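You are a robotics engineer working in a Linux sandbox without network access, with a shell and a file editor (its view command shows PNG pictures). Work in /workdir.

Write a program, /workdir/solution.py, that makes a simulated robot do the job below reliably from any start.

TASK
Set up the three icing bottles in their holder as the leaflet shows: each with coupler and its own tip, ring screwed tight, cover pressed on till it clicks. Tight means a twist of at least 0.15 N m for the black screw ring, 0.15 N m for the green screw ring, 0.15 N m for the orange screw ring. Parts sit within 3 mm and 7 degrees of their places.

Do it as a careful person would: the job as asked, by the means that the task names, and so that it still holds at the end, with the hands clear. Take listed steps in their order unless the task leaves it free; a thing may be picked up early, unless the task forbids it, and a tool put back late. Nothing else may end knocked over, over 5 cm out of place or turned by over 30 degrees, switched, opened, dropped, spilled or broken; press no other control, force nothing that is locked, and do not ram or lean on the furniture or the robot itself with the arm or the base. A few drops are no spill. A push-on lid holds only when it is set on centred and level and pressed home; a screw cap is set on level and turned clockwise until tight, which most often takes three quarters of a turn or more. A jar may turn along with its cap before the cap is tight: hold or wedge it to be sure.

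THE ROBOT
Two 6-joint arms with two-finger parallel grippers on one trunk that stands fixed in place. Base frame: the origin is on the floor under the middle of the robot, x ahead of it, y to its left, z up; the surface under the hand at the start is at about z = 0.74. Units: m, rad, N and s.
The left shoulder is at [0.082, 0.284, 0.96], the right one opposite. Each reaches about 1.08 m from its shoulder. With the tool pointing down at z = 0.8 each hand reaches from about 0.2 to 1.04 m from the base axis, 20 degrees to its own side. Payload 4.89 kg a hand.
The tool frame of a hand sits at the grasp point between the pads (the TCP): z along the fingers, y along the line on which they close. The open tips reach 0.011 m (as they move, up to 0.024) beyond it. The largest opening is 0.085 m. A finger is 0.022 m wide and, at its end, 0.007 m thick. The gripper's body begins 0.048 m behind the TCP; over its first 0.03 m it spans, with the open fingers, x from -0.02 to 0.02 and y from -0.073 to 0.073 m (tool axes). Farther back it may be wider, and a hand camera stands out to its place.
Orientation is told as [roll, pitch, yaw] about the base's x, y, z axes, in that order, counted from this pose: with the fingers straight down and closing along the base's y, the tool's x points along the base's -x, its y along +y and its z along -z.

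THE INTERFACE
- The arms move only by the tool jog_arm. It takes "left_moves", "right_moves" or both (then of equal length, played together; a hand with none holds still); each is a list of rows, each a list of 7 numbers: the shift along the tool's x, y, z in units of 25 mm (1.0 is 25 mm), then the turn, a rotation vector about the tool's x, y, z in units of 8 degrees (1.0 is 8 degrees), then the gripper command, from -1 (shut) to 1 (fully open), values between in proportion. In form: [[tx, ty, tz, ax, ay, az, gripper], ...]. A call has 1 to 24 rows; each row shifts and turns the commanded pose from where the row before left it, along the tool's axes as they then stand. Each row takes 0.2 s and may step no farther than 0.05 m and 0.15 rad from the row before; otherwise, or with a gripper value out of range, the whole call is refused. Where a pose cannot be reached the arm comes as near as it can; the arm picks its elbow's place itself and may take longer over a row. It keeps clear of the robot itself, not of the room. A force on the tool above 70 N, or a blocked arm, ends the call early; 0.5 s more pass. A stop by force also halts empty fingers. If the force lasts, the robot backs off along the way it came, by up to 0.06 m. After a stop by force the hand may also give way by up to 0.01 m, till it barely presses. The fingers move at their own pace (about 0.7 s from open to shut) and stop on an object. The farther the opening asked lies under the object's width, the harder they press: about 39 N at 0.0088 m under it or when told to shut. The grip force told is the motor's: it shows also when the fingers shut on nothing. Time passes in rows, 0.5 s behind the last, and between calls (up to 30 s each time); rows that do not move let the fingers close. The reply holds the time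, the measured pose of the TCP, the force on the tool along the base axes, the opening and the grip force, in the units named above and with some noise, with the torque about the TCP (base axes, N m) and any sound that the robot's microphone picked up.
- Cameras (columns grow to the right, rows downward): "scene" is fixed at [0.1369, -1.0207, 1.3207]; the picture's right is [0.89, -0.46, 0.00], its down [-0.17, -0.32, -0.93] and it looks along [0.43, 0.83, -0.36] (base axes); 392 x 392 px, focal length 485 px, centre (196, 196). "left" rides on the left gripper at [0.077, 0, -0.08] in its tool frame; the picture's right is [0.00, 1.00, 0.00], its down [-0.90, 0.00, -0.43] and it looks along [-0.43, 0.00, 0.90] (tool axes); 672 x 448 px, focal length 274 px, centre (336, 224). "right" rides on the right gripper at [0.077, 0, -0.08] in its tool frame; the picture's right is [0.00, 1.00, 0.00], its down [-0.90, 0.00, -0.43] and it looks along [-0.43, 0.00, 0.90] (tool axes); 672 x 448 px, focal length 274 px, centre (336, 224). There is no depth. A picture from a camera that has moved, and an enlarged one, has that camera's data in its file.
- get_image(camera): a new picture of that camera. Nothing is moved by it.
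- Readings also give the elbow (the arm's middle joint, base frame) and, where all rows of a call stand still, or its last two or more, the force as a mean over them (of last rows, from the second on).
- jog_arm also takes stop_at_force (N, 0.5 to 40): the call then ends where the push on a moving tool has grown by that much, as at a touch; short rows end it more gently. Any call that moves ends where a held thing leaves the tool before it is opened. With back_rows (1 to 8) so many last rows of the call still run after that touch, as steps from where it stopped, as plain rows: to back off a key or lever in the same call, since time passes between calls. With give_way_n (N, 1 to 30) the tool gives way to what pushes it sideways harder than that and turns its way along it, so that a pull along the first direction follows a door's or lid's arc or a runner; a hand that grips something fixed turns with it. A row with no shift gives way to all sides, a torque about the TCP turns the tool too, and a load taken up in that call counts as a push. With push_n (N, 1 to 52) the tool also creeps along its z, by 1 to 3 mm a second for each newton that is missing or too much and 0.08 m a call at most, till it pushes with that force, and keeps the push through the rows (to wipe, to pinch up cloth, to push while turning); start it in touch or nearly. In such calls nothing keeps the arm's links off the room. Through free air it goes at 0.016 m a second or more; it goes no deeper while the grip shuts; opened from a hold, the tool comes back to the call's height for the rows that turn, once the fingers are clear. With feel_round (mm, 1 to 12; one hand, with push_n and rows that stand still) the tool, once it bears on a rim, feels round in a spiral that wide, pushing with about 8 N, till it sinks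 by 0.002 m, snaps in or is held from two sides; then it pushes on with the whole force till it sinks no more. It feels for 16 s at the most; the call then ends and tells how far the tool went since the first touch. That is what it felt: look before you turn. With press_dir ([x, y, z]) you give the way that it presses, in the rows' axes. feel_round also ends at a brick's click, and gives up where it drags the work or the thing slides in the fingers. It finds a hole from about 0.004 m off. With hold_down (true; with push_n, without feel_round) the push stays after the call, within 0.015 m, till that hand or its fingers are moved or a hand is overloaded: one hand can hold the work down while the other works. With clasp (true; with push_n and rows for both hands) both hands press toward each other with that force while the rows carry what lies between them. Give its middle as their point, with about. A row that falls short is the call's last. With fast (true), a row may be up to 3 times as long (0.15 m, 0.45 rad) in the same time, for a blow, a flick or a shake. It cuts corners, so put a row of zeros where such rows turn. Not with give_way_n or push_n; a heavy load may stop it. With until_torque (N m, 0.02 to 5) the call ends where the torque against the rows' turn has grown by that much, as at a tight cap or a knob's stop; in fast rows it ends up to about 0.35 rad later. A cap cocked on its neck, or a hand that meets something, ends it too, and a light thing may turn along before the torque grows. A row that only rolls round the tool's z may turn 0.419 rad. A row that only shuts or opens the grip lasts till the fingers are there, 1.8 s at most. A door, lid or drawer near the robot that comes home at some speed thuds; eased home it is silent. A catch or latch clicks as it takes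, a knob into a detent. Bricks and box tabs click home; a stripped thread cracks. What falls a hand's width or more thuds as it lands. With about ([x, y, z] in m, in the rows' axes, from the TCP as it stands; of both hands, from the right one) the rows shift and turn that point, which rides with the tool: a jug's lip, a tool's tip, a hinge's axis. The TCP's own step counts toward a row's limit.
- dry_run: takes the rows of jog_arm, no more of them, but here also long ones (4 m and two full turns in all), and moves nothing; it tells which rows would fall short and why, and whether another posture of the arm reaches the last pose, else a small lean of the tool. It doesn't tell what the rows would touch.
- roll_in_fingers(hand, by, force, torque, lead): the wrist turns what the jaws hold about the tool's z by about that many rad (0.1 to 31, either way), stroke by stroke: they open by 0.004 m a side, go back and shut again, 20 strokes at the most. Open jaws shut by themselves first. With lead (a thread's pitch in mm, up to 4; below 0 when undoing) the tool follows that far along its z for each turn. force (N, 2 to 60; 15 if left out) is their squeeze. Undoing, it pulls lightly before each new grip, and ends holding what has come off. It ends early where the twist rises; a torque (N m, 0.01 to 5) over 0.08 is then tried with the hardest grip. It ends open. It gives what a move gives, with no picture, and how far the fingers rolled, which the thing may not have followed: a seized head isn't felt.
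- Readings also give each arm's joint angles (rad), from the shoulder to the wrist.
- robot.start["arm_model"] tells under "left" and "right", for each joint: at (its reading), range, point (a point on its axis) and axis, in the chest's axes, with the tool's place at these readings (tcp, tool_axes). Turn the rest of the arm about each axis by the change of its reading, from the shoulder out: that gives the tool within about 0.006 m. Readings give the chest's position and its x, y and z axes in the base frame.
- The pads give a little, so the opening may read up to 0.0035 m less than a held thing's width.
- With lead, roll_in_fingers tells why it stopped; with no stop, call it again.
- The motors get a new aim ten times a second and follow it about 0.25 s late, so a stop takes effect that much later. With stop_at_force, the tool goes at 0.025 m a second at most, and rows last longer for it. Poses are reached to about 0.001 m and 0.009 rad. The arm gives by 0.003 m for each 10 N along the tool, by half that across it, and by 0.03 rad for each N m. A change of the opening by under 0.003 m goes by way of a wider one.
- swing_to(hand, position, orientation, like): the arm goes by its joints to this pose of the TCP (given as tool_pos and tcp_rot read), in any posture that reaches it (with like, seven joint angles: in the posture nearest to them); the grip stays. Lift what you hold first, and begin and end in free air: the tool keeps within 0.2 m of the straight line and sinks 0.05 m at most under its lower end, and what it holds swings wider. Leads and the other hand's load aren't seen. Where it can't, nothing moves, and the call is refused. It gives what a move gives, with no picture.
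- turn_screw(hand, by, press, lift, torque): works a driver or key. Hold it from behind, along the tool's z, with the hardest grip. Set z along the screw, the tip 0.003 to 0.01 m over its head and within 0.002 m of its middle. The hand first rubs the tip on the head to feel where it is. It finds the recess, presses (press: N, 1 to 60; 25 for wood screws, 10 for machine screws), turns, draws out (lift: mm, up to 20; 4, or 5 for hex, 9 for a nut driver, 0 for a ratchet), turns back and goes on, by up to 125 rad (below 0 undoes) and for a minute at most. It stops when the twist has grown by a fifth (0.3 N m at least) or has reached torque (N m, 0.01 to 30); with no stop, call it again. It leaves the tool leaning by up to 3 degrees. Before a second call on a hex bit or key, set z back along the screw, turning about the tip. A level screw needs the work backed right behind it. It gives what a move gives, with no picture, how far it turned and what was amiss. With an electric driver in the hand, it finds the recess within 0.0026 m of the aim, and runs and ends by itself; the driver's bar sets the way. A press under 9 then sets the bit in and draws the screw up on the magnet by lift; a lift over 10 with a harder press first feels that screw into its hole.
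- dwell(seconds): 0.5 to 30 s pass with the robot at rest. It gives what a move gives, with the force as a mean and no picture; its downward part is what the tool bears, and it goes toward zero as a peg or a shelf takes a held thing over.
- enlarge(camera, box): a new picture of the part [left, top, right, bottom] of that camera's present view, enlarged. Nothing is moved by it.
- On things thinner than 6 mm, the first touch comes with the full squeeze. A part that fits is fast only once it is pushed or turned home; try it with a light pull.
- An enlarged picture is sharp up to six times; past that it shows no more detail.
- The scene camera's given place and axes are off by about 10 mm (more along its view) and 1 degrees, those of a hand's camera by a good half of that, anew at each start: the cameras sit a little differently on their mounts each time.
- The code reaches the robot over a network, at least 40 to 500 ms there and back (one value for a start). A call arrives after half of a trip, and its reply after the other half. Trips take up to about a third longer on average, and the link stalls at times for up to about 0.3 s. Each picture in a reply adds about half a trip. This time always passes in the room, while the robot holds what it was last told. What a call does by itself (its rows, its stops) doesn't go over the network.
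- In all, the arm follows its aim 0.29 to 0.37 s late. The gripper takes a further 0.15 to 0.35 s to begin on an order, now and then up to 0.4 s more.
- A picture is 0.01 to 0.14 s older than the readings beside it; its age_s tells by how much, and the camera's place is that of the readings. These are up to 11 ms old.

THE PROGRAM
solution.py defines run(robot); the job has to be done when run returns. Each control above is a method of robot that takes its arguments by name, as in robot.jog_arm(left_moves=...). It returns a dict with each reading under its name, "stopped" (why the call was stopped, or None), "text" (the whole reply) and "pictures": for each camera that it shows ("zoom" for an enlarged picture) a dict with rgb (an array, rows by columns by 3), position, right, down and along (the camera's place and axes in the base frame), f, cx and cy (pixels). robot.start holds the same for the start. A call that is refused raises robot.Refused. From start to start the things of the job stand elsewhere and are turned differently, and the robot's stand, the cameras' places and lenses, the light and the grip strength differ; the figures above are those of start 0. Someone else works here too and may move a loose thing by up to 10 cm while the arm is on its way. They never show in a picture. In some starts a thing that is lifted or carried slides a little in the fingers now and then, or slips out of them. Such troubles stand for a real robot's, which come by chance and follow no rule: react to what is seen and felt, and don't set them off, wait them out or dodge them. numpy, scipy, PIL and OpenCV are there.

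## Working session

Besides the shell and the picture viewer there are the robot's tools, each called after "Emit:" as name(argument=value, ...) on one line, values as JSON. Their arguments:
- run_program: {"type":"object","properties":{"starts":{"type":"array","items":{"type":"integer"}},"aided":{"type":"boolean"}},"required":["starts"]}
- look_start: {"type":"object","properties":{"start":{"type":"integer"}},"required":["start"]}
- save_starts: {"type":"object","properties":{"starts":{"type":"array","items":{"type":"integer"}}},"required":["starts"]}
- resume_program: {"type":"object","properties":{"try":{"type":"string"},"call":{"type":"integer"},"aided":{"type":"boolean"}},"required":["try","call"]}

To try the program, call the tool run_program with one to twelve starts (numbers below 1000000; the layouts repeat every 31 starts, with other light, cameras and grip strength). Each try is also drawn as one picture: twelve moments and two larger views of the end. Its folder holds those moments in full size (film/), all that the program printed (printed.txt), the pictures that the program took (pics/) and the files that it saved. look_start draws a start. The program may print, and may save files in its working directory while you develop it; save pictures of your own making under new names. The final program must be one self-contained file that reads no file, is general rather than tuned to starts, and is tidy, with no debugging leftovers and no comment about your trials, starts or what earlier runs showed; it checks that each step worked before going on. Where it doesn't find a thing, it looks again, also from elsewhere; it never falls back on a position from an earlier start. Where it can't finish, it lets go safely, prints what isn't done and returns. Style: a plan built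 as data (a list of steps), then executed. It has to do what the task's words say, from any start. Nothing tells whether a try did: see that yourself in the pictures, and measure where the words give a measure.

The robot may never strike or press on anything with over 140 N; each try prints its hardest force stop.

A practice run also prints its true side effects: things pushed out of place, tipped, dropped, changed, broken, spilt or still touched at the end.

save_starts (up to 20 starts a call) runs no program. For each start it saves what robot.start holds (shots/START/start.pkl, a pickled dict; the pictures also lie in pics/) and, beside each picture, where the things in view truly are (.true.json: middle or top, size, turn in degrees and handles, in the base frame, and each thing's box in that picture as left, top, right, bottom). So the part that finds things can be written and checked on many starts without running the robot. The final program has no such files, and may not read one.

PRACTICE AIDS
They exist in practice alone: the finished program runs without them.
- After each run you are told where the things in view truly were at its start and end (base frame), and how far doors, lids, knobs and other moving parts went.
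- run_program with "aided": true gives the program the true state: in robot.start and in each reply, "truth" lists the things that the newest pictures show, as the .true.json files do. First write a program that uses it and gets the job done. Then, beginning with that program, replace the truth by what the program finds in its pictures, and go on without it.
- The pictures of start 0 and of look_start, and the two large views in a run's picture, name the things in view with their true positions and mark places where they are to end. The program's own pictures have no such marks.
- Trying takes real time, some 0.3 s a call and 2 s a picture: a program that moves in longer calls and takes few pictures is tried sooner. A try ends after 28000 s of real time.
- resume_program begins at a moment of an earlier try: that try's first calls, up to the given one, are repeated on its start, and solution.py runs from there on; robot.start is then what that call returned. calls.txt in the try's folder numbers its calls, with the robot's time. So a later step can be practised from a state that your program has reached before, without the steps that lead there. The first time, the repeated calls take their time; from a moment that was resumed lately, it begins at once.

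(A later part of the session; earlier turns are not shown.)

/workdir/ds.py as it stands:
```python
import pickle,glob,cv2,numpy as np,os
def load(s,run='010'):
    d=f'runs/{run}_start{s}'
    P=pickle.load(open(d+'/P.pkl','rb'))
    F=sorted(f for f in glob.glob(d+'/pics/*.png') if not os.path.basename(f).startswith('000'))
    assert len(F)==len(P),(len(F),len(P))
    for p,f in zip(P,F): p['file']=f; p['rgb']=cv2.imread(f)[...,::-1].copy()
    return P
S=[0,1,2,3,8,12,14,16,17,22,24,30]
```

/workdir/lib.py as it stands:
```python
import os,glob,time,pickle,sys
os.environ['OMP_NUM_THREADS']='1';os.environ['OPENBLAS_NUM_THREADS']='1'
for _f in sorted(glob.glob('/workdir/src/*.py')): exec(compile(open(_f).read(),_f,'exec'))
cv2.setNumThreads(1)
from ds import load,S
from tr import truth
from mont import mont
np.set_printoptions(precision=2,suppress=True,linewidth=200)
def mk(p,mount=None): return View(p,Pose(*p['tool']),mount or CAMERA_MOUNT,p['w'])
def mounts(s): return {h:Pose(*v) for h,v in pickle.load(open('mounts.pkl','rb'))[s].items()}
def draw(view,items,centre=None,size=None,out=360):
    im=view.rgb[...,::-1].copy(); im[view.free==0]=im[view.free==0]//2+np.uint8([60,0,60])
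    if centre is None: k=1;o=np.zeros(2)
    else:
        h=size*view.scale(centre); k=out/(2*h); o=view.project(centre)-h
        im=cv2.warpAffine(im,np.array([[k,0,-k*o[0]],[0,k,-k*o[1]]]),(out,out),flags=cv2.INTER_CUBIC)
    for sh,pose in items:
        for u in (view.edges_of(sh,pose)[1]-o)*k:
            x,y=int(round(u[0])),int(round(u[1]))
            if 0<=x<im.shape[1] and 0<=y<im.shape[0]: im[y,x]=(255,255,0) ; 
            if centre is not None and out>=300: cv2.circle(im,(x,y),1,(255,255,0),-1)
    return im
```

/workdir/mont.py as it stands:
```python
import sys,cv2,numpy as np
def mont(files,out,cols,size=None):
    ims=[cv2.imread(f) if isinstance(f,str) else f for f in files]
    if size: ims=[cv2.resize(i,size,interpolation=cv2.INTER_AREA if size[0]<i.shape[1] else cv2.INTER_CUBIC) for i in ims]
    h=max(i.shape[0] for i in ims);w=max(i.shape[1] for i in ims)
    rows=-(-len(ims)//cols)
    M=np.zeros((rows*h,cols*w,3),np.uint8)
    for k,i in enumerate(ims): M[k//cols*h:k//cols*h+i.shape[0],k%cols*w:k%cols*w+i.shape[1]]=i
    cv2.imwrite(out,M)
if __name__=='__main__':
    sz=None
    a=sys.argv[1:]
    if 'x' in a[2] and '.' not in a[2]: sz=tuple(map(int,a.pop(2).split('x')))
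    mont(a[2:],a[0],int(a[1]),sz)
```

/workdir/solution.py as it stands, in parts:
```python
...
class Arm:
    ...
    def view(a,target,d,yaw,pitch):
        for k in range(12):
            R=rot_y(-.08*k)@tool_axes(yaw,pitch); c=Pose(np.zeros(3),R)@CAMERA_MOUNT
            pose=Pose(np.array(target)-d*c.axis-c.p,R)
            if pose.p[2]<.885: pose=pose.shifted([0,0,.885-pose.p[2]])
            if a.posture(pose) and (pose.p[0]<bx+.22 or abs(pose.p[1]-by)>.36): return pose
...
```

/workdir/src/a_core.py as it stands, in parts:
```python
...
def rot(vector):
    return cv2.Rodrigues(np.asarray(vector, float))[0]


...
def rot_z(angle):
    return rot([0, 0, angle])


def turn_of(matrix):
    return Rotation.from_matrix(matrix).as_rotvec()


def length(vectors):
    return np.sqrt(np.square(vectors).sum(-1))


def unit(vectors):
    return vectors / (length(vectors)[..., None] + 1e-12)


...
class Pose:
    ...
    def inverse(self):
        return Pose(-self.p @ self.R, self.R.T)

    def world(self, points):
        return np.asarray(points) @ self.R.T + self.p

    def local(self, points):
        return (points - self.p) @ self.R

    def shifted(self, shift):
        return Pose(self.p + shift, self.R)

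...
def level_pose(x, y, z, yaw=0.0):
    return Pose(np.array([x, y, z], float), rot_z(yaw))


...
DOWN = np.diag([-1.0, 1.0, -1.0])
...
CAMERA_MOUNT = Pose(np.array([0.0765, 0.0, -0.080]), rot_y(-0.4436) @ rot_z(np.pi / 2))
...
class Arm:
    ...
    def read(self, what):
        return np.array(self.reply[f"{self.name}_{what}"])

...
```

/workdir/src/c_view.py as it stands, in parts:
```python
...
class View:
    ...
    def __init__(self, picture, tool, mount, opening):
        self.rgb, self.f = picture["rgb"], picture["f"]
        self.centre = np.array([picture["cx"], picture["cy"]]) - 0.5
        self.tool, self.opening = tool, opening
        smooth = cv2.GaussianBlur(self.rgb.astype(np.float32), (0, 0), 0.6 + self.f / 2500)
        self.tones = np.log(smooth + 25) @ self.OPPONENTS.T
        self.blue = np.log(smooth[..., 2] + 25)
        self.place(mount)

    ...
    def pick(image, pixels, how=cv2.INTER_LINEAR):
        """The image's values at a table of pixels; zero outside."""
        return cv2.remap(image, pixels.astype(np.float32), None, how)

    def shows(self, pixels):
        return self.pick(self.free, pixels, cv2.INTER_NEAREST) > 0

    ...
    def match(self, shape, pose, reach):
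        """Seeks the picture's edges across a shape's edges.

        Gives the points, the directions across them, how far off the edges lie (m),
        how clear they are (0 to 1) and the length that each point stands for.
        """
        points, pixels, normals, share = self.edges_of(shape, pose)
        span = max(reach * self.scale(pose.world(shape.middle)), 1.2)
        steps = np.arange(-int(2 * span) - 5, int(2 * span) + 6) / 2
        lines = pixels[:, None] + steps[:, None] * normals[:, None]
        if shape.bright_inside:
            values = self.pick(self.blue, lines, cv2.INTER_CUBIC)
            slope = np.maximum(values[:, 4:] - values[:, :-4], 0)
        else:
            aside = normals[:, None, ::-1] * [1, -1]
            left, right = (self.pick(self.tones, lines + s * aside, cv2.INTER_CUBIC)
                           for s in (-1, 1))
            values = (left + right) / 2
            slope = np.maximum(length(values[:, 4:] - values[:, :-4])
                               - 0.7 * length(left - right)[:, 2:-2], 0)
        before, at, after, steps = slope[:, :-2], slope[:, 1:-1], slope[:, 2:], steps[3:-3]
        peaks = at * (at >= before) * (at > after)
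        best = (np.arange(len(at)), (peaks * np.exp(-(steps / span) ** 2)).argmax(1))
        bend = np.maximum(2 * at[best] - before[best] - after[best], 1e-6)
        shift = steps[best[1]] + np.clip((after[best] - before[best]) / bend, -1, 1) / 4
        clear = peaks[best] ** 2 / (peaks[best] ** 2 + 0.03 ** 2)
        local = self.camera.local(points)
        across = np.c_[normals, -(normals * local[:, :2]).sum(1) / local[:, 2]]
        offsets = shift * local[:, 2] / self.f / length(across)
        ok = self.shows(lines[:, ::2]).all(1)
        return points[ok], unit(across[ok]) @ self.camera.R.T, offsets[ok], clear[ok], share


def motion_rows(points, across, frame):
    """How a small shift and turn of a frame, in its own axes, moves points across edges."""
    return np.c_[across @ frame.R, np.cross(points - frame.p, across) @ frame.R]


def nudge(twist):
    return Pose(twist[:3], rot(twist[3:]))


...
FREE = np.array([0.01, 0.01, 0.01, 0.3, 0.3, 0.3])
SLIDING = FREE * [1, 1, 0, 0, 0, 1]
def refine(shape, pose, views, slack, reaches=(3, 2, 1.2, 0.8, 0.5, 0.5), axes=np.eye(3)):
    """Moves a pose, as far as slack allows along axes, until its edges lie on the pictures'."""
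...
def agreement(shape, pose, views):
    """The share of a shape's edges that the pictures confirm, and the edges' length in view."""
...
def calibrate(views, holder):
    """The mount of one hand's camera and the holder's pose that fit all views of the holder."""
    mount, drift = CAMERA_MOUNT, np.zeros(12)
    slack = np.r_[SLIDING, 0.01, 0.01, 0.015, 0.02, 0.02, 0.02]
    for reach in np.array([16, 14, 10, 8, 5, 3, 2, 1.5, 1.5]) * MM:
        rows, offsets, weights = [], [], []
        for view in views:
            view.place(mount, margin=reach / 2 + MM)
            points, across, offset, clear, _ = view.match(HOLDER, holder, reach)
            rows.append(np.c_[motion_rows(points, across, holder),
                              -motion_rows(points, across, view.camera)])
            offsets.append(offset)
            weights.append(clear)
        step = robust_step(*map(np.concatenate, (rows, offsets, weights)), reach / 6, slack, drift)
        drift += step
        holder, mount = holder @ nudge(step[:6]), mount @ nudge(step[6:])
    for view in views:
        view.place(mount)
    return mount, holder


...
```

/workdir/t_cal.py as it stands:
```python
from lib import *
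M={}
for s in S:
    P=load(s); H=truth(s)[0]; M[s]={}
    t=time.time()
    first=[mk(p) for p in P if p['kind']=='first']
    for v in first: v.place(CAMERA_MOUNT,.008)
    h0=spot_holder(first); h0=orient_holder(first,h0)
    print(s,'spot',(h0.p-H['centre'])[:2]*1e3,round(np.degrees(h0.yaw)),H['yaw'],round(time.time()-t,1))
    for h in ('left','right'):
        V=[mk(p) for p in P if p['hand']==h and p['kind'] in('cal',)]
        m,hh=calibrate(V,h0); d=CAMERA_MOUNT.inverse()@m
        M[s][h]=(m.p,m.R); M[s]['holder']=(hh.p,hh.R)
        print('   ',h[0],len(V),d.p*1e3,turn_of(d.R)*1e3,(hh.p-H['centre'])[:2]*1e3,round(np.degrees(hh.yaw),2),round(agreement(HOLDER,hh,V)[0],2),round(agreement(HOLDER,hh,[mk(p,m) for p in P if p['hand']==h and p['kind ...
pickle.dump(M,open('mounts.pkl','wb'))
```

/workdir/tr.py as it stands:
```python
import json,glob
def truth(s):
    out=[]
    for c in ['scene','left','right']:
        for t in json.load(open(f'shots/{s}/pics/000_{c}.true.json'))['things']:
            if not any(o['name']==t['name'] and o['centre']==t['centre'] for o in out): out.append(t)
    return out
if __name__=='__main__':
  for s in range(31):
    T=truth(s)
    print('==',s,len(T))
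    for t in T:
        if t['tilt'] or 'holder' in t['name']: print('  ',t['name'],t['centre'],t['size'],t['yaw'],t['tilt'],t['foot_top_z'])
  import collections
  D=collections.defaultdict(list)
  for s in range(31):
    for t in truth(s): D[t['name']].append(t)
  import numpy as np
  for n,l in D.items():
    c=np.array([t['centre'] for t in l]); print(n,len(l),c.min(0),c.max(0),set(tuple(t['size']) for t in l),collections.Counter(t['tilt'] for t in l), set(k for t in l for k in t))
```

View /workdir/v/a.png

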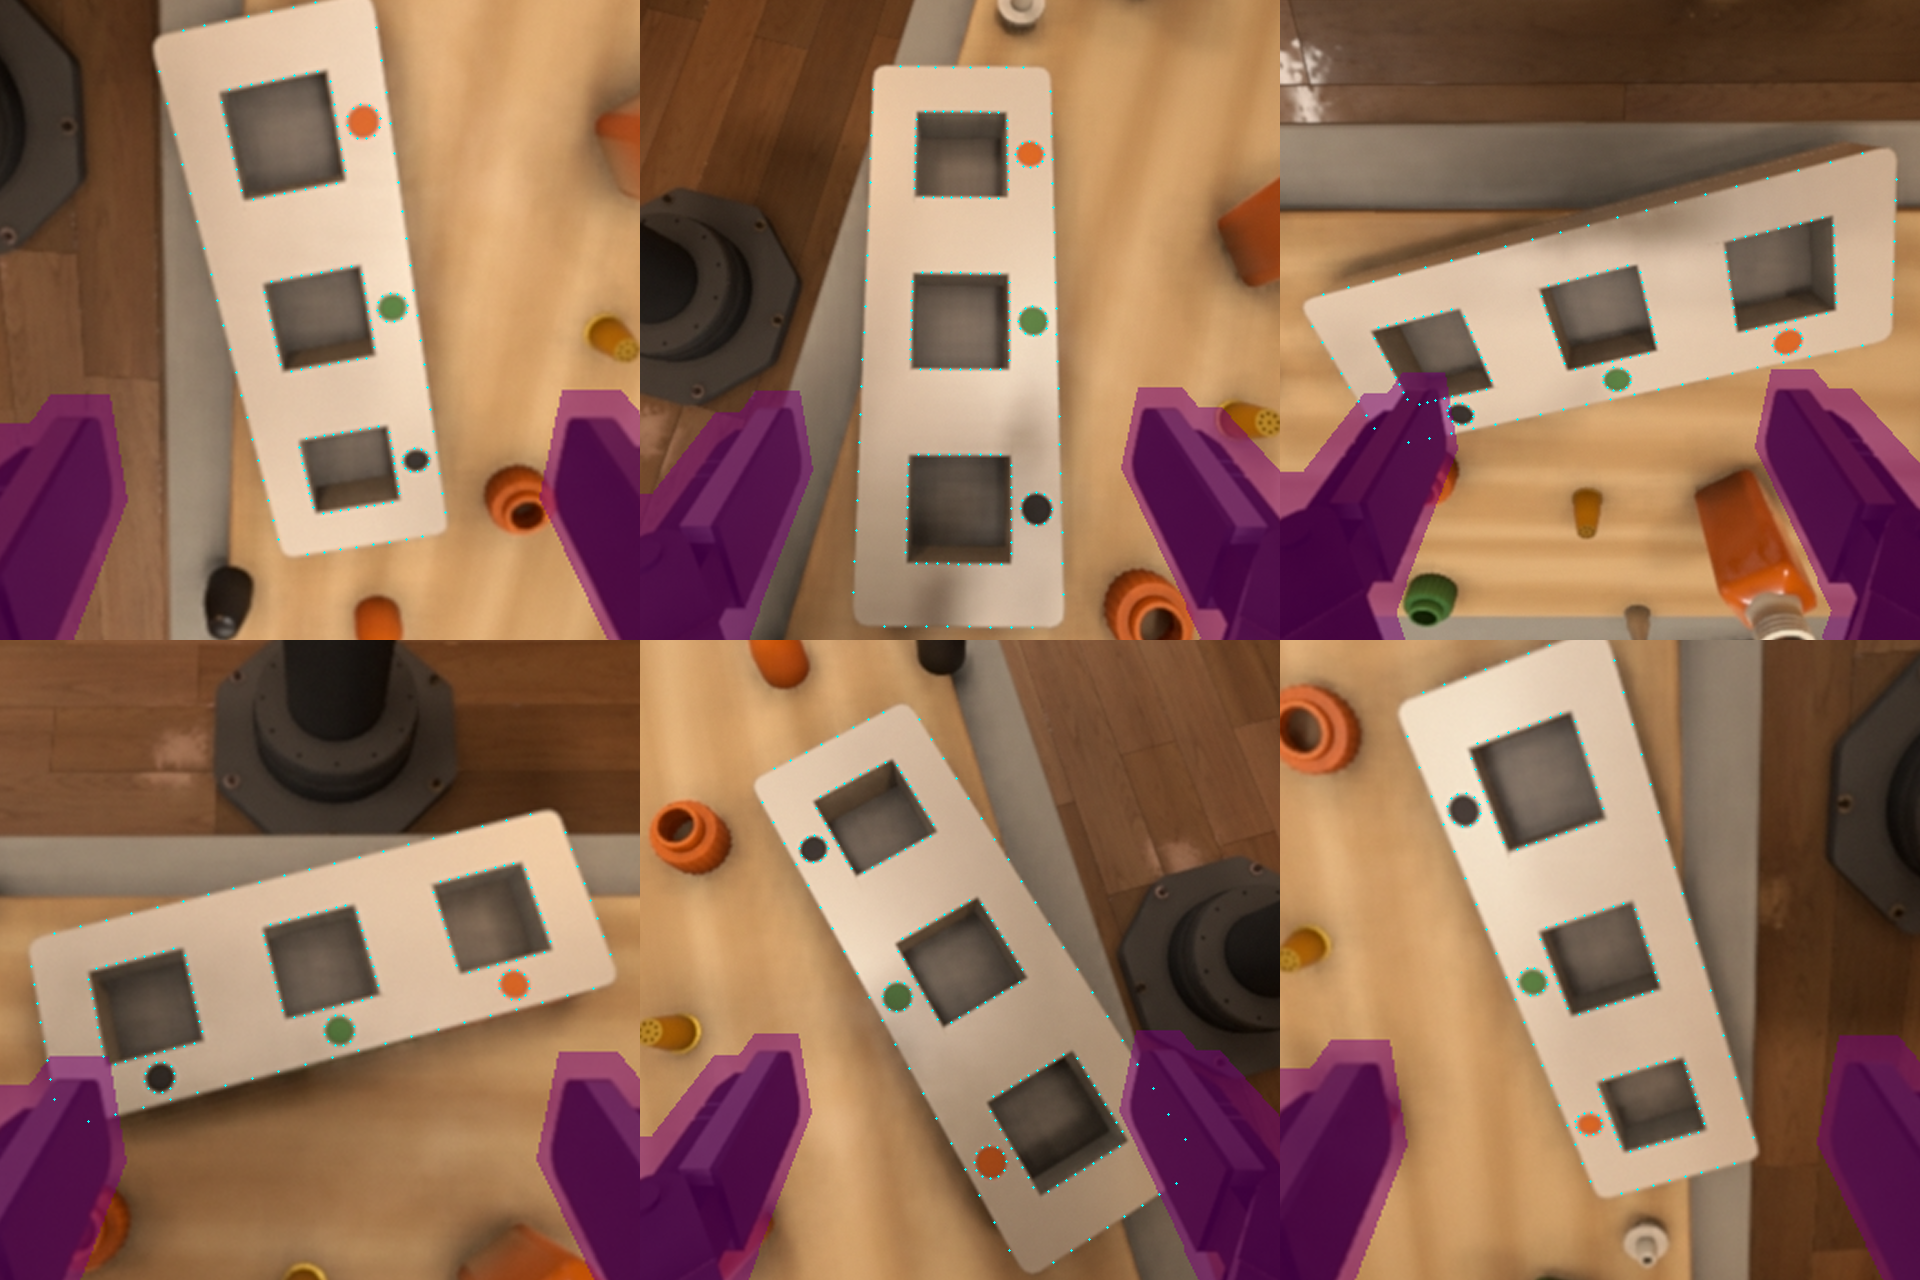

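```bash
cd /workdir && python3 - <<'E'
import re
s=open('src/c_view.py').read()
s=s.replace('''        smooth = cv2.GaussianBlur(self.rgb.astype(np.float32), (0, 0), 0.6 + self.f / 2500)
        self.tones = np.log(smooth + 25) @ self.OPPONENTS.T
        self.blue = np.log(smooth[..., 2] + 25)
''','''        self.smooth = cv2.GaussianBlur(self.rgb.astype(np.float32), (0, 0), 0.5 + self.f / 2500)
        self.blue = np.log(self.smooth[..., 2] + 25)
''')
a=s.index('        steps = np.arange(-int(2 * span)'); b=s.index('        peaks = at')
s=s[:a]+'''        steps = np.arange(-int(2 * span) - 8, int(2 * span) + 9) / 2
        lines = pixels[:, None] + steps[:, None] * normals[:, None]
        aside = normals[:, None, ::-1] * [0.7, -0.7]
        left, right = (self.pick(self.smooth, lines + s * aside, cv2.INTER_CUBIC) for s in (-1, 1))
        values = (left + right) / 2
        level = (values[:, 10:] + values[:, :-10]) / 2 + 25
        rise, skew = (values[:, 7:-3] - values[:, 3:-7]) / level, (left - right)[:, 5:-5] / level
        if shape.bright_inside:
            slope = rise[..., 2] * level[..., 2] / level[..., 2].mean(1, keepdims=True)
        else:
            slope = length(rise @ self.OPPONENTS.T) - length(skew @ self.OPPONENTS.T)
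        slope = np.maximum(slope, 0)
        before, at, after, steps = slope[:, :-2], slope[:, 1:-1], slope[:, 2:], steps[6:-6]
'''+s[b:]
s=s.replace("ok = self.shows(lines[:, ::2]).all(1)","ok = self.shows(lines[:, 4:-4:2]).all(1)")
open('src/c_view.py','w').write(s)
E
python3 t_cal.py | grep -v spot | head -8
cat > t.py <<'E'
from lib import *
from scipy.optimize import least_squares
for s in (14,3,0,22,17):
  P=load(s); M=mounts(s); H=truth(s)[0]
  for h in ('left','right'):
    Q=[p for p in P if p['kind']!='close' and p['hand']==h]
    V=[mk(p) for p in Q]; m,hh=calibrate(V,M['holder'])
    D=[]
    for p,v in zip(Q,V):
        pts,ac,off,cl,_=v.match(HOLDER,hh,.003); k=cl>.9
        if k.sum()<40: continue
        g=Pose(np.array(p['position']),np.array([p['right'],p['down'],p['along']]).T)@CAMERA_MOUNT.inverse()
        X=v.camera.local(pts+ac*off[:,None]); n=ac@v.camera.R; n=unit(n-unit(X)*(unit(X)*n).sum(1,keepdims=True))
        D.append((v.tool,g,hh.local(pts)[k],n[k]))
    def res(x,mode):
        mm=m@nudge(x[:6]); ho=hh@level_pose(x[6],x[7],x[12],x[8]); out=[]
        for t,g,X,n in D:
            T={'A':t,'B':g,'C':Pose(t.p,rot(x[9:12])@t.R),'D':Pose(t.p,g.R),'E':Pose(t.p,Rotation.from_euler('xyz',Rotation.from_matrix(t.R@DOWN).as_euler('xyz')+x[9:12]).as_matrix()@DOWN),'F':Pose(g.p,rot(x[9:12])@g.R)}[mode]
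            out.append(((T@mm).local(ho.world(X))*n).sum(1)*1e3)
        return np.concatenate(out)
    for mode in 'ABCDEF':
        r=least_squares(res,np.zeros(13),args=(mode,),loss='cauchy',f_scale=.3,x_scale=1e-3); x=r.x; ho=hh@level_pose(x[6],x[7],x[12],x[8])
        print(s,h[0],len(D),mode,round(np.median(abs(r.fun)),3),(ho.p-H['centre'])*1e3,round(np.degrees(ho.yaw),2),x[9:12]*1e3)
E
python3 t.py
```

```text
    l 6 [-2.87 -1.84 -6.68] [-11.51  -5.85  -5.97] [-0.1  -0.02] -87.76 0.9 0.73
    r 6 [-6.15  3.35 -5.04] [-6.81  1.56  5.28] [-0.02 -0.02] -87.93 0.82 0.8
    l 6 [ 2.11 -0.74 -0.17] [0.36 6.35 7.9 ] [0.14 0.07] -177.14 0.91 0.78
    r 6 [1.8  4.99 0.89] [ 3.97  6.41 -5.53] [-0.05  0.15] -176.73 0.93 0.71
    l 6 [ 0.22 -2.22 -3.34] [-4.02 10.01 -5.41] [-0.1  -0.01] -104.97 0.89 0.65
    r 6 [-2.82 -2.34 -6.55] [ 3.18 -3.97 -4.71] [-0.09  0.01] -105.42 0.95 0.87
    l 6 [  2.46   2.09 -13.64] [ 6.21 -3.58  5.32] [-0.04 -0.02] -93.0 0.94 0.74
    r 6 [5.33 3.78 2.56] [ 6.07 -7.81 -4.37] [-0.08  0.16] -92.48 0.86 0.65
14 l 13 A 0.388 [ 0.03  0.01 15.15] 104.59 [-0.11  0.    0.  ]
14 l 13 B 0.379 [ 0.98 -0.59 15.93] 104.67 [0. 0. 0.]
14 l 13 C 0.386 [ 0.13 -0.13 15.14] 104.59 [-0.8  -0.58 -1.57]
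14 l 13 D 0.389 [ 0.15 -0.35 15.48] 104.63 [-0.13  0.    0.  ]
14 l 13 E 0.394 [ 0.04  0.01 15.14] 104.6 [  -3.33 -100.31   -1.18]
14 l 13 F 0.384 [ 0.89 -0.34 15.88] 104.68 [ 1.43  0.64 -0.81]
14 r 13 A 0.427 [ 0.04  0.09 15.92] 104.63 [ 0.59 -0.   -0.  ]
14 r 13 B 0.398 [ 0.65 -0.44 15.21] 104.66 [1.75 0.   0.  ]
14 r 13 C 0.404 [ 0.06  0.05 15.69] 104.65 [-0.4  -0.24  2.09]
14 r 13 D 0.404 [ 0.13 -0.4  15.88] 104.59 [ 0.71 -0.   -0.  ]
14 r 13 E 0.411 [ 0.02  0.1  15.71] 104.66 [  19.11 -191.73    1.85]
14 r 13 F 0.405 [ 0.74  0.01 15.35] 104.67 [ 2.7  -0.65  1.12]
3 l 14 A 0.217 [-0.05 -0.03 15.65] -92.85 [0.98 0.   0.  ]
3 l 14 B 0.218 [ 0.76 -0.17 15.68] -92.81 [-1.95  0.    0.  ]
3 l 14 C 0.218 [-0.03  0.1  15.65] -92.85 [ 0.76 -0.17  1.36]
3 l 14 D 0.216 [-0.09 -0.06 15.6 ] -92.81 [ 0. -0.  0.]
3 l 14 E 0.216 [-0.05 -0.03 15.65] -92.86 [-5.12  0.59  0.95]
3 l 14 F 0.218 [ 0.78 -0.12 15.67] -92.81 [ 0.29 -0.1  -0.4 ]
3 r 17 A 0.364 [-0.11  0.19 15.73] -92.8 [0. 0. 0.]
3 r 17 B 0.366 [ 0.4  -0.15 15.5 ] -92.87 [0. 0. 0.]
3 r 17 C 0.36 [-0.47  0.07 15.78] -92.8 [-0.79  2.24 -2.09]
3 r 17 D 0.365 [-0.12  0.   15.98] -92.84 [0.99 0.   0.  ]
3 r 17 E 0.363 [-0.12  0.21 15.74] -92.81 [ -0.96 272.05  -1.64]
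3 r 17 F 0.365 [ 0.33 -0.26 15.49] -92.87 [-0.64  0.38  0.11]
0 l 14 A 0.288 [-0.08 -0.02 15.6 ] -87.95 [0. 0. 0.]
0 l 14 B 0.275 [ 0.38 -0.67 15.83] -87.97 [0.09 0.   0.  ]
0 l 14 C 0.286 [-0.12 -0.05 15.61] -87.95 [-0.11  0.22 -1.38]
0 l 14 D 0.272 [-0.24 -0.12 15.53] -87.95 [0.02 0.   0.  ]
0 l 14 E 0.283 [-0.09 -0.03 15.6 ] -87.96 [-10.11   4.27  -1.37]
0 l 14 F 0.27 [ 0.58 -0.63 15.81] -87.97 [ 0.17 -1.24  1.23]
0 r 14 A 0.42 [-0.04  0.06 16.1 ] -88.0 [-0.02  0.    0.  ]
0 r 14 B 0.438 [ 0.26 -0.35 15.03] -87.99 [0. 0. 0.]
0 r 14 C 0.416 [-0.01 -0.21 16.08] -88.01 [-1.67 -0.22 -0.3 ]
0 r 14 D 0.413 [-0.15 -0.   16.13] -88.02 [ 0.07 -0.    0.  ]
0 r 14 E 0.42 [-0.04  0.07 16.11] -88.01 [-5.44 -2.17  0.53]
0 r 14 F 0.44 [ 0.41 -0.34 15.  ] -87.99 [ 0.03 -0.79  0.06]
22 l 15 A 0.191 [-0.07 -0.04 15.98] -134.03 [0. 0. 0.]
22 l 15 B 0.192 [-0.16  0.61 16.15] -134.05 [-0.24  0.    0.  ]
22 l 15 C 0.189 [-0.33  0.04 16.05] -134.03 [ 0.56  1.65 -0.  ]
22 l 15 D 0.198 [-0.13 -0.16 15.96] -134.04 [0. 0. 0.]
22 l 15 E 0.192 [-0.06 -0.04 15.98] -134.04 [ 12.85 -80.36   0.11]
22 l 15 F 0.191 [-0.    0.74 16.11] -134.05 [ 0.77 -1.   -2.36]
22 r 13 A 0.258 [ 0.02  0.04 16.16] -134.09 [0. 0. 0.]
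22 r 13 B 0.25 [-0.2   0.22 15.57] -134.05 [0. 0. 0.]
22 r 13 C 0.26 [-0.01 -0.09 16.2 ] -134.09 [-0.83  0.21  0.31]
22 r 13 D 0.256 [-0.02 -0.1  15.96] -134.06 [0.99 0.   0.  ]
22 r 13 E 0.259 [ 0.02  0.04 16.15] -134.09 [-0.21 -1.03  0.51]
22 r 13 F 0.25 [-0.19  0.3  15.55] -134.05 [ 0.54 -0.04 -0.76]
17 l 14 A 0.269 [ 0.03 -0.05 15.87] -90.06 [-1.  0.  0.]
17 l 14 B 0.218 [ 0.62 -0.87 15.93] -90.03 [3.96 0.   0.  ]
17 l 14 C 0.269 [ 0.2   0.02 15.84] -90.06 [ 0.36 -1.07  1.47]
17 l 14 D 0.23 [ 0.05 -0.04 15.92] -90.03 [3.99 0.   0.  ]
17 l 14 E 0.269 [ 0.03 -0.04 15.87] -90.06 [16.39 -3.94  1.11]
17 l 14 F 0.217 [ 0.43 -0.68 15.96] -90.02 [ 1.24  1.15 -1.86]
17 r 14 A 0.416 [ 0.01  0.14 15.77] -90.11 [-0.71 -0.    0.  ]
17 r 14 B 0.4 [ 0.38 -0.4  15.27] -90.04 [0.02 0.   0.  ]
17 r 14 C 0.405 [ 0.58  0.12 15.88] -90.12 [-0.25 -3.51  1.37]
17 r 14 D 0.386 [ 0.08  0.07 15.4 ] -90.11 [-0.11 -0.    0.  ]
17 r 14 E 0.413 [-0.02  0.15 15.8 ] -90.11 [11.8  -2.78  2.1 ]
17 r 14 F 0.397 [ 0.57 -0.31 15.28] -90.04 [ 0.38 -1.06 -0.32]
```

```bash
cd /workdir && cat > t.py <<'E'
from lib import *
from scipy.optimize import least_squares
for s in (14,3,0,22,17):
  P=pickle.load(open(f'runs/010_start{s}/P.pkl','rb'))
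  for h in ('left','right'):
    Q=[p for p in P if p['hand']==h]
    G=[Pose(np.array(p['position']),np.array([p['right'],p['down'],p['along']]).T) for p in Q]; T=[Pose(*p['tool'])@CAMERA_MOUNT for p in Q]
    def res(x):
        o=[]
        for g,t in zip(G,T):
            a=t@nudge(x[6:]); a=Pose(a.p+x[:3],rot(x[3:6])@a.R); o.append(np.r_[a.p-g.p,turn_of(a.R@g.R.T)*.25]*1e3)
        return np.ravel(o)
    r=least_squares(res,np.zeros(12),loss='cauchy',f_scale=.1); e=r.fun.reshape(-1,6)
    print(s,h,r.x*1e3,np.median(abs(e),0),abs(e).max(0), np.argmax(length(e)))
    if s==17: print(length(e))
print(Q[0])
E
python3 t.py | cut -c1-600
```

```text
14 left [ 0.96 -0.18 -0.34 -1.66 -0.35  0.73  0.21 -0.48 -0.53 -1.9  -0.01  0.38] [0.1  0.16 0.16 0.1  0.1  0.08] [0.49 0.45 0.72 0.53 0.69 0.45] 13
14 right [ 0.41  0.19 -0.64 -2.81 -0.64 -0.56 -0.12 -0.3  -0.32 -1.48  0.4  -0.32] [0.09 0.13 0.14 0.17 0.19 0.16] [0.49 0.48 0.6  0.59 0.46 0.46] 18
3 left [ 0.84 -0.02  0.05 -0.5   0.31 -1.   -0.06 -0.3  -0.09 -1.13 -0.14 -1.23] [0.07 0.13 0.11 0.16 0.14 0.1 ] [0.31 0.82 0.34 0.7  0.3  0.3 ] 2
3 right [ 0.5   0.01 -0.45 -0.78  0.35 -1.82  0.03 -0.44 -0.12 -1.38  0.46 -1.82] [0.12 0.06 0.09 0.08 0.13 0.15] [0.58 0.42 0.43 0.57 0.62 0.33] 16
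0 left [ 0.78 -0.46  0.48 -0.37  0.92 -1.44 -0.18 -0.55  0.19 -1.02  0.21 -0.48] [0.12 0.1  0.12 0.17 0.06 0.1 ] [0.41 0.38 0.59 0.35 0.41 0.3 ] 16
0 right [ 0.4  -0.22 -0.59 -0.72  0.45  0.74 -0.05 -0.39 -0.19 -0.83 -0.27  1.86] [0.08 0.09 0.19 0.11 0.07 0.08] [0.5  0.59 0.53 0.34 0.43 0.39] 2
22 left [-0.06  0.73  0.34 -0.67  0.56  1.2   0.03 -0.43  0.2  -1.54 -0.54  0.89] [0.1  0.16 0.11 0.07 0.1  0.09] [0.5  0.47 0.25 0.28 0.44 0.24] 25
22 right [-0.17  0.39 -0.11 -0.69  0.41  0.99  0.11 -0.39  0.38 -1.46 -0.24  0.02] [0.15 0.07 0.09 0.08 0.08 0.11] [0.56 0.36 0.37 0.47 0.24 0.34] 8
17 left [ 0.57 -0.83  0.   -0.42 -0.4   1.02 -0.12 -0.31 -0.19 -1.05  0.4   0.43] [0.17 0.14 0.15 0.06 0.11 0.14] [0.52 0.56 0.31 0.53 0.5  0.35] 0
[0.7  0.44 0.51 0.35 0.56 0.33 0.65 0.46 0.4  0.6  0.4  0.6  0.18 0.43 0.38 0.45 0.53 0.52 0.46 0.32 0.38 0.59 0.46 0.44 0.52 0.48]
17 right [ 0.33 -0.56 -0.46  0.04 -0.6   0.39  0.12 -0.28  0.07 -0.7   0.01 -0.1 ] [0.1  0.13 0.09 0.15 0.15 0.18] [0.49 0.46 0.6  0.49 0.53 0.38] 25
[0.58 0.5  0.75 0.21 0.76 0.24 0.52 0.31 0.2  0.36 0.55 0.23 0.6  0.7  0.19 0.45 0.55 0.42 0.59 0.48 0.49 0.63 0.41 0.58 0.36 0.81 0.68 0.6 ]
{'position': array([ 0.46, -0.35,  1.21]), 'right': array([-0.,  1.,  0.]), 'down': array([ 0.96, -0.  ,  0.29]), 'along': array([ 0.29,  0.  , -0.96]), 'f': 274.2, 'cx': 336.0, 'cy': 224.0, 'age_s': 0.092, 'hand': 'right', 'tool': (array([ 0.52, -0.35,  1.12]), array([[-0.99,  0.  , -0.15],
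       [ 0.  ,  1.  ,  0.  ],
       [ 0.15,  0.  , -0.99]])), 'w': 0.0853, 'kind': 'first', 't': None, 'truth': [{'name': 'bottle holder', 'centre': [0.756, 0.054, 0.768], 'size': [0.264, 0.09, 0.032], 'yaw': -90.0, 'tilt': 0, 'foot_top_z': [0.752, 0.784]}, {'name': 'black icing bottle', 'centre': [0.938, 0.182, 0.777], 'size': [0.044, 0.044, 0.092], 'yaw': -104.0, 'tilt': 66, 'foot_top_z': [0.739, 0.816]}, {'name': 'tip coupler', 'centre': [0.815, 0.255, 0.763], 'size': [0.027, 0.027, 0.023], 'yaw': 34.0, 'tilt': 0, 'foot_top_z': [0.752, 0.775]}, {'name': 'silver round tip', 'centre': [0.855, -0.049, 0.769], 'size': [0.0
```

```bash
cd /workdir && cat > t.py <<'E'
from lib import *
from scipy.optimize import least_squares
for s in S:
  P=load(s); M=mounts(s); H=truth(s)[0]
  for h in ('left','right'):
    Q=[p for p in P if p['kind']!='close' and p['hand']==h]
    V=[mk(p) for p in Q]; m,hh=calibrate(V,M['holder'])
    D=[]
    for p,v in zip(Q,V):
        pts,ac,off,cl,_=v.match(HOLDER,hh,.003); k=cl>.9
        if k.sum()<40: continue
        g=Pose(np.array(p['position']),np.array([p['right'],p['down'],p['along']]).T)@CAMERA_MOUNT.inverse()
        X=v.camera.local(pts+ac*off[:,None]); n=ac@v.camera.R; n=unit(n-unit(X)*(unit(X)*n).sum(1,keepdims=True))
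        L=hh.local(pts); k&=(abs(L[:,0])<.13)&(abs(L[:,1])<.044)
        D.append((v.tool,g,L[k],n[k],X[k,2]/274.2))
    def res(x,mode):
        mm=m@nudge(x[:6]); ho=hh@level_pose(x[6],x[7],x[10],x[8]); out=[]
        for t,g,X,n,sc in D:
            T={'A':t,'B':g,'D':Pose(t.p,g.R),'G':Pose(g.p,t.R)}[mode]
            out.append((((T@mm).local(ho.world(X))*n).sum(1)+x[9]*1e3*sc)*1e3)
        return np.concatenate(out)
    o=[]
    for mode in 'ABDG':
        r=least_squares(res,np.zeros(11),args=(mode,),loss='cauchy',f_scale=.3,x_scale=1e-3); x=r.x; ho=hh@level_pose(x[6],x[7],x[10],x[8])
        o+=[mode,round(np.median(abs(r.fun)),3),(ho.p-H['centre'])*1e3]
    print(s,h[0],round(x[9]*1e3,2),*o)
E
python3 t.py
```

```text
0 l -0.34 A 0.121 [-0.07  0.   15.61] B 0.118 [ 0.42 -0.66 15.96] D 0.112 [-0.23 -0.08 15.61] G 0.129 [ 0.57 -0.56 16.  ]
0 r -0.52 A 0.121 [-0.04 -0.02 15.95] B 0.142 [ 0.18 -0.36 15.38] D 0.114 [-0.14 -0.08 16.06] G 0.143 [ 0.32 -0.3  15.24]
1 l -0.32 A 0.1 [ 0.14  0.02 15.86] B 0.102 [ 1.09  0.32 16.09] D 0.086 [ 0.14  0.01 15.71] G 0.126 [ 1.09  0.35 16.26]
1 r -0.29 A 0.122 [-0.02  0.11 15.55] B 0.095 [ 0.7   0.13 15.22] D 0.106 [ 0.01  0.02 15.74] G 0.117 [ 0.69  0.24 15.01]
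2 l -0.38 A 0.134 [-0.12  0.05 16.09] B 0.101 [-0.93  0.67 16.1 ] D 0.099 [-0.12  0.27 16.02] G 0.121 [-0.94  0.45 16.18]
2 r -0.23 A 0.113 [-0.18 -0.03 16.15] B 0.087 [-0.59  0.59 15.2 ] D 0.1 [-0.2   0.22 16.03] G 0.107 [-0.54  0.34 15.25]
3 l -0.27 A 0.142 [-0.05 -0.01 15.65] B 0.109 [ 0.78 -0.13 15.6 ] D 0.136 [-0.06 -0.05 15.51] G 0.157 [ 0.81 -0.07 15.67]
3 r -0.46 A 0.153 [-0.02  0.14 15.81] B 0.097 [ 0.43 -0.13 15.35] D 0.109 [-0.06  0.   15.93] G 0.155 [ 0.5   0.04 15.21]
8 l -0.2 A 0.15 [ 0.06  0.21 16.06] B 0.099 [-0.15  0.77 15.92] D 0.123 [ 0.22  0.15 16.16] G 0.117 [-0.4   0.86 16.  ]
8 r -0.29 A 0.148 [-0.08  0.35 15.51] B 0.093 [-0.04  0.46 15.1 ] D 0.119 [ 0.21  0.25 15.36] G 0.121 [-0.37  0.52 15.34]
12 l -0.25 A 0.124 [-0.03 -0.03 15.58] B 0.105 [-0.09  0.38 15.79] D 0.101 [ 0.13 -0.17 15.71] G 0.141 [-0.24  0.53 15.71]
12 r -0.33 A 0.116 [-0.06  0.02 16.17] B 0.115 [ 0.   -0.01 15.38] D 0.109 [ 0.08 -0.1  16.1 ] G 0.108 [-0.14  0.12 15.4 ]
14 l -0.46 A 0.153 [ 0.1   0.02 15.7 ] B 0.117 [ 1.02 -0.59 15.96] D 0.123 [ 0.15 -0.25 15.77] G 0.173 [ 0.98 -0.31 15.96]
14 r -0.51 A 0.147 [ 0.1   0.07 15.8 ] B 0.098 [ 0.73 -0.48 15.21] D 0.108 [ 0.2  -0.37 15.73] G 0.163 [ 0.64 -0.05 15.26]
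16 l -0.41 A 0.144 [ 0.05 -0.08 15.59] B 0.101 [ 0.24  1.38 15.65] D 0.124 [-0.02  0.21 15.53] G 0.115 [ 0.29  1.09 15.67]
16 r -0.31 A 0.14 [ 0.08 -0.09 16.06] B 0.091 [-0.03  0.9  15.36] D 0.103 [-0.04  0.16 15.93] G 0.139 [ 0.09  0.65 15.48]
17 l -0.29 A 0.182 [ 0.01  0.   16.2 ] B 0.098 [ 0.64 -0.87 15.9 ] D 0.132 [ 0.05 -0.02 15.99] G 0.113 [ 0.62 -0.88 16.03]
17 r -0.52 A 0.143 [ 0.04  0.09 15.91] B 0.114 [ 0.46 -0.44 15.22] D 0.117 [ 0.13  0.08 15.52] G 0.134 [ 0.36 -0.44 15.67]
22 l -0.22 A 0.107 [-0.05 -0.05 15.99] B 0.093 [-0.15  0.61 16.22] D 0.127 [-0.12 -0.17 15.93] G 0.115 [-0.1   0.72 16.28]
22 r -0.33 A 0.119 [ 0.01  0.02 16.25] B 0.1 [-0.2   0.17 15.66] D 0.099 [-0.03 -0.14 16.03] G 0.119 [-0.14  0.34 15.8 ]
24 l -0.26 A 0.152 [ 0.04 -0.02 16.  ] B 0.115 [-0.2  -0.53 15.7 ] D 0.134 [-0.11  0.26 15.84] G 0.142 [-0.08 -0.78 16.  ]
24 r -0.42 A 0.168 [-0.   -0.13 15.83] B 0.134 [-0.15 -0.23 15.27] D 0.118 [-0.06  0.02 15.45] G 0.142 [-0.08 -0.41 15.54]
30 l -0.31 A 0.146 [ 0.    0.1  15.91] B 0.109 [ 0.42  0.12 16.03] D 0.122 [-0.06 -0.09 15.86] G 0.158 [ 0.47  0.31 16.1 ]
30 r -0.36 A 0.153 [-0.01  0.07 15.92] B 0.11 [ 0.16 -0.11 15.66] D 0.126 [ 0.03 -0.16 15.62] G 0.14 [ 0.11  0.13 16.06]
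```

```bash
cd /workdir && python3 - <<'E'
s=open('src/c_view.py').read()
s=s.replace('''    """The mount of one hand's camera and the holder's pose that fit all views of the holder."""
    mount, drift = CAMERA_MOUNT, np.zeros(12)
    slack = np.r_[SLIDING, 0.01, 0.01, 0.015, 0.02, 0.02, 0.02]''','''    """The mount of one hand's camera and the holder's pose that fit all views of the holder.

    A last unknown takes up how far the lens's blur spreads white into dark.
    """
    mount, drift = CAMERA_MOUNT, np.zeros(13)
    slack = np.r_[SLIDING, 0.01, 0.01, 0.015, 0.02, 0.02, 0.02, 100]''')
s=s.replace('''                              -motion_rows(points, across, view.camera)])''','''                              -motion_rows(points, across, view.camera),
                              view.camera.local(points)[:, 2] / view.f])''')
s=s.replace("nudge(step[6:])","nudge(step[6:12])")
open('src/c_view.py','w').write(s)
E
sed -i "s/in('cal',)/!='close'/" t_cal.py; python3 t_cal.py | grep -v spot | head -6
cat >> lib.py <<'E'
def shape_of(n):
    for k,v in (('bottle',BOTTLE),('coupler',COUPLER),('silver',ROUND_TIP),('gold',GRASS_TIP),('pink',STAR_TIP),('ring',RING),('cover',COVER)):
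        if k in n: return v
def closeups(s):
    P=load(s); M=mounts(s); G={}
    for p in P:
        if p['kind']=='close': G.setdefault(tuple(p['t']['centre']),[p['t']]).append(mk(p,M[p['hand']]))
    return [(g[0],g[1:]) for g in G.values()]
def true_pose(t):
    sh=shape_of(t['name']); return Pose(np.array(t['centre'])-sh.middle,rot_z(np.radians(t['yaw'])))
E
cat > t.py <<'E'
from lib import *
import collections
R=collections.defaultdict(list); I=collections.defaultdict(list)
for s in S:
    for t,V in closeups(s):
        if t['tilt']: continue
        sh=shape_of(t['name']); p0=true_pose(t); z=.752 if p0.p[2]>.746 else .74; p0=p0.shifted([0,0,z-p0.p[2]])
        p=refine(sh,p0,V,SLIDING); q=refine(sh,p,V,FREE,(1,.5,.5))
        R[t['name']].append(np.r_[(p.p-p0.p)[:2]*1e3,(q.p-p.p)[2]*1e3,np.degrees(q.tilt),agreement(sh,p,V)[0],agreement(sh,q,V)[0]])
        I[t['name']].append(draw(V[0],[(sh,p)],p.world(sh.middle),sh.radius*1.1,400))
for n,r in sorted(R.items()): print(n,len(r),np.mean(r,0),np.std(r,0))
mont([i for n in sorted(I) for i in I[n][:2]][:25],'v/a.png',5)
E
time python3 t.py
```

```text
    l 18 [-2.86 -1.86 -6.69] [-11.57  -5.86  -2.24] [-0.1  0. ] -87.93 0.89 0.89
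    r 18 [-5.72  2.9  -5.08] [-8.53 -0.09  5.07] [-0.05  0.  ] -87.92 0.8 0.81
    l 18 [ 2.02 -0.77  0.1 ] [0.3  6.66 6.97] [0.15 0.02] -177.06 0.9 0.87
    r 18 [1.88 5.28 1.08] [ 5.18  6.13 -0.12] [-0.03  0.12] -177.03 0.91 0.9
    l 18 [ 0.4  -2.39 -3.36] [-4.94  9.39  0.81] [-0.09  0.05] -105.33 0.87 0.86
    r 18 [-2.92 -2.54 -6.39] [ 2.35 -3.67 -6.79] [-0.1   0.02] -105.31 0.94 0.93
black icing bottle 4 [ 0.02  0.05 -0.1   0.43  0.51  0.53] [0.14 0.27 0.43 0.17 0.03 0.04]
black screw ring 4 [-0.05  0.17  0.05  0.45  0.73  0.74] [0.11 0.16 0.32 0.22 0.03 0.03]
black tip cover 9 [-0.06  0.11  0.26  0.42  0.73  0.76] [0.15 0.11 0.84 0.29 0.07 0.06]
gold grass tip 4 [-0.19  0.03  0.11  0.16  0.86  0.88] [0.24 0.18 0.48 0.07 0.03 0.02]
green icing bottle 4 [-0.03 -0.03 -0.12  0.69  0.46  0.48] [0.15 0.14 0.51 0.05 0.01 0.03]
green screw ring 3 [-0.06 -0.07 -0.53  0.24  0.7   0.74] [0.12 0.25 0.61 0.13 0.06 0.03]
green tip cover 2 [0.01 0.29 0.25 0.28 0.75 0.77] [0.11 0.08 0.33 0.08 0.01 0.03]
orange icing bottle 4 [-0.1  -0.09 -0.04  0.57  0.49  0.53] [0.15 0.2  0.55 0.06 0.03 0.02]
orange screw ring 4 [-0.14  0.08  0.06  0.41  0.73  0.73] [0.07 0.14 0.25 0.44 0.04 0.04]
orange tip cover 5 [0.07 0.14 0.31 0.32 0.8  0.81] [0.16 0.2  0.32 0.29 0.03 0.02]
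pink star tip 7 [-0.08 -0.05 -0.16  0.13  0.7   0.71] [0.12 0.16 0.25 0.07 0.03 0.02]
silver round tip 9 [-0.08 -0.01  0.12  0.24  0.73  0.75] [0.17 0.22 0.67 0.14 0.09 0.08]
tip coupler 21 [-0.1  -0.    0.22  0.21  0.83  0.84] [0.12 0.23 0.37 0.14 0.06 0.06]
real	0m12.687s
user	0m12.234s
sys	0m0.287s
```

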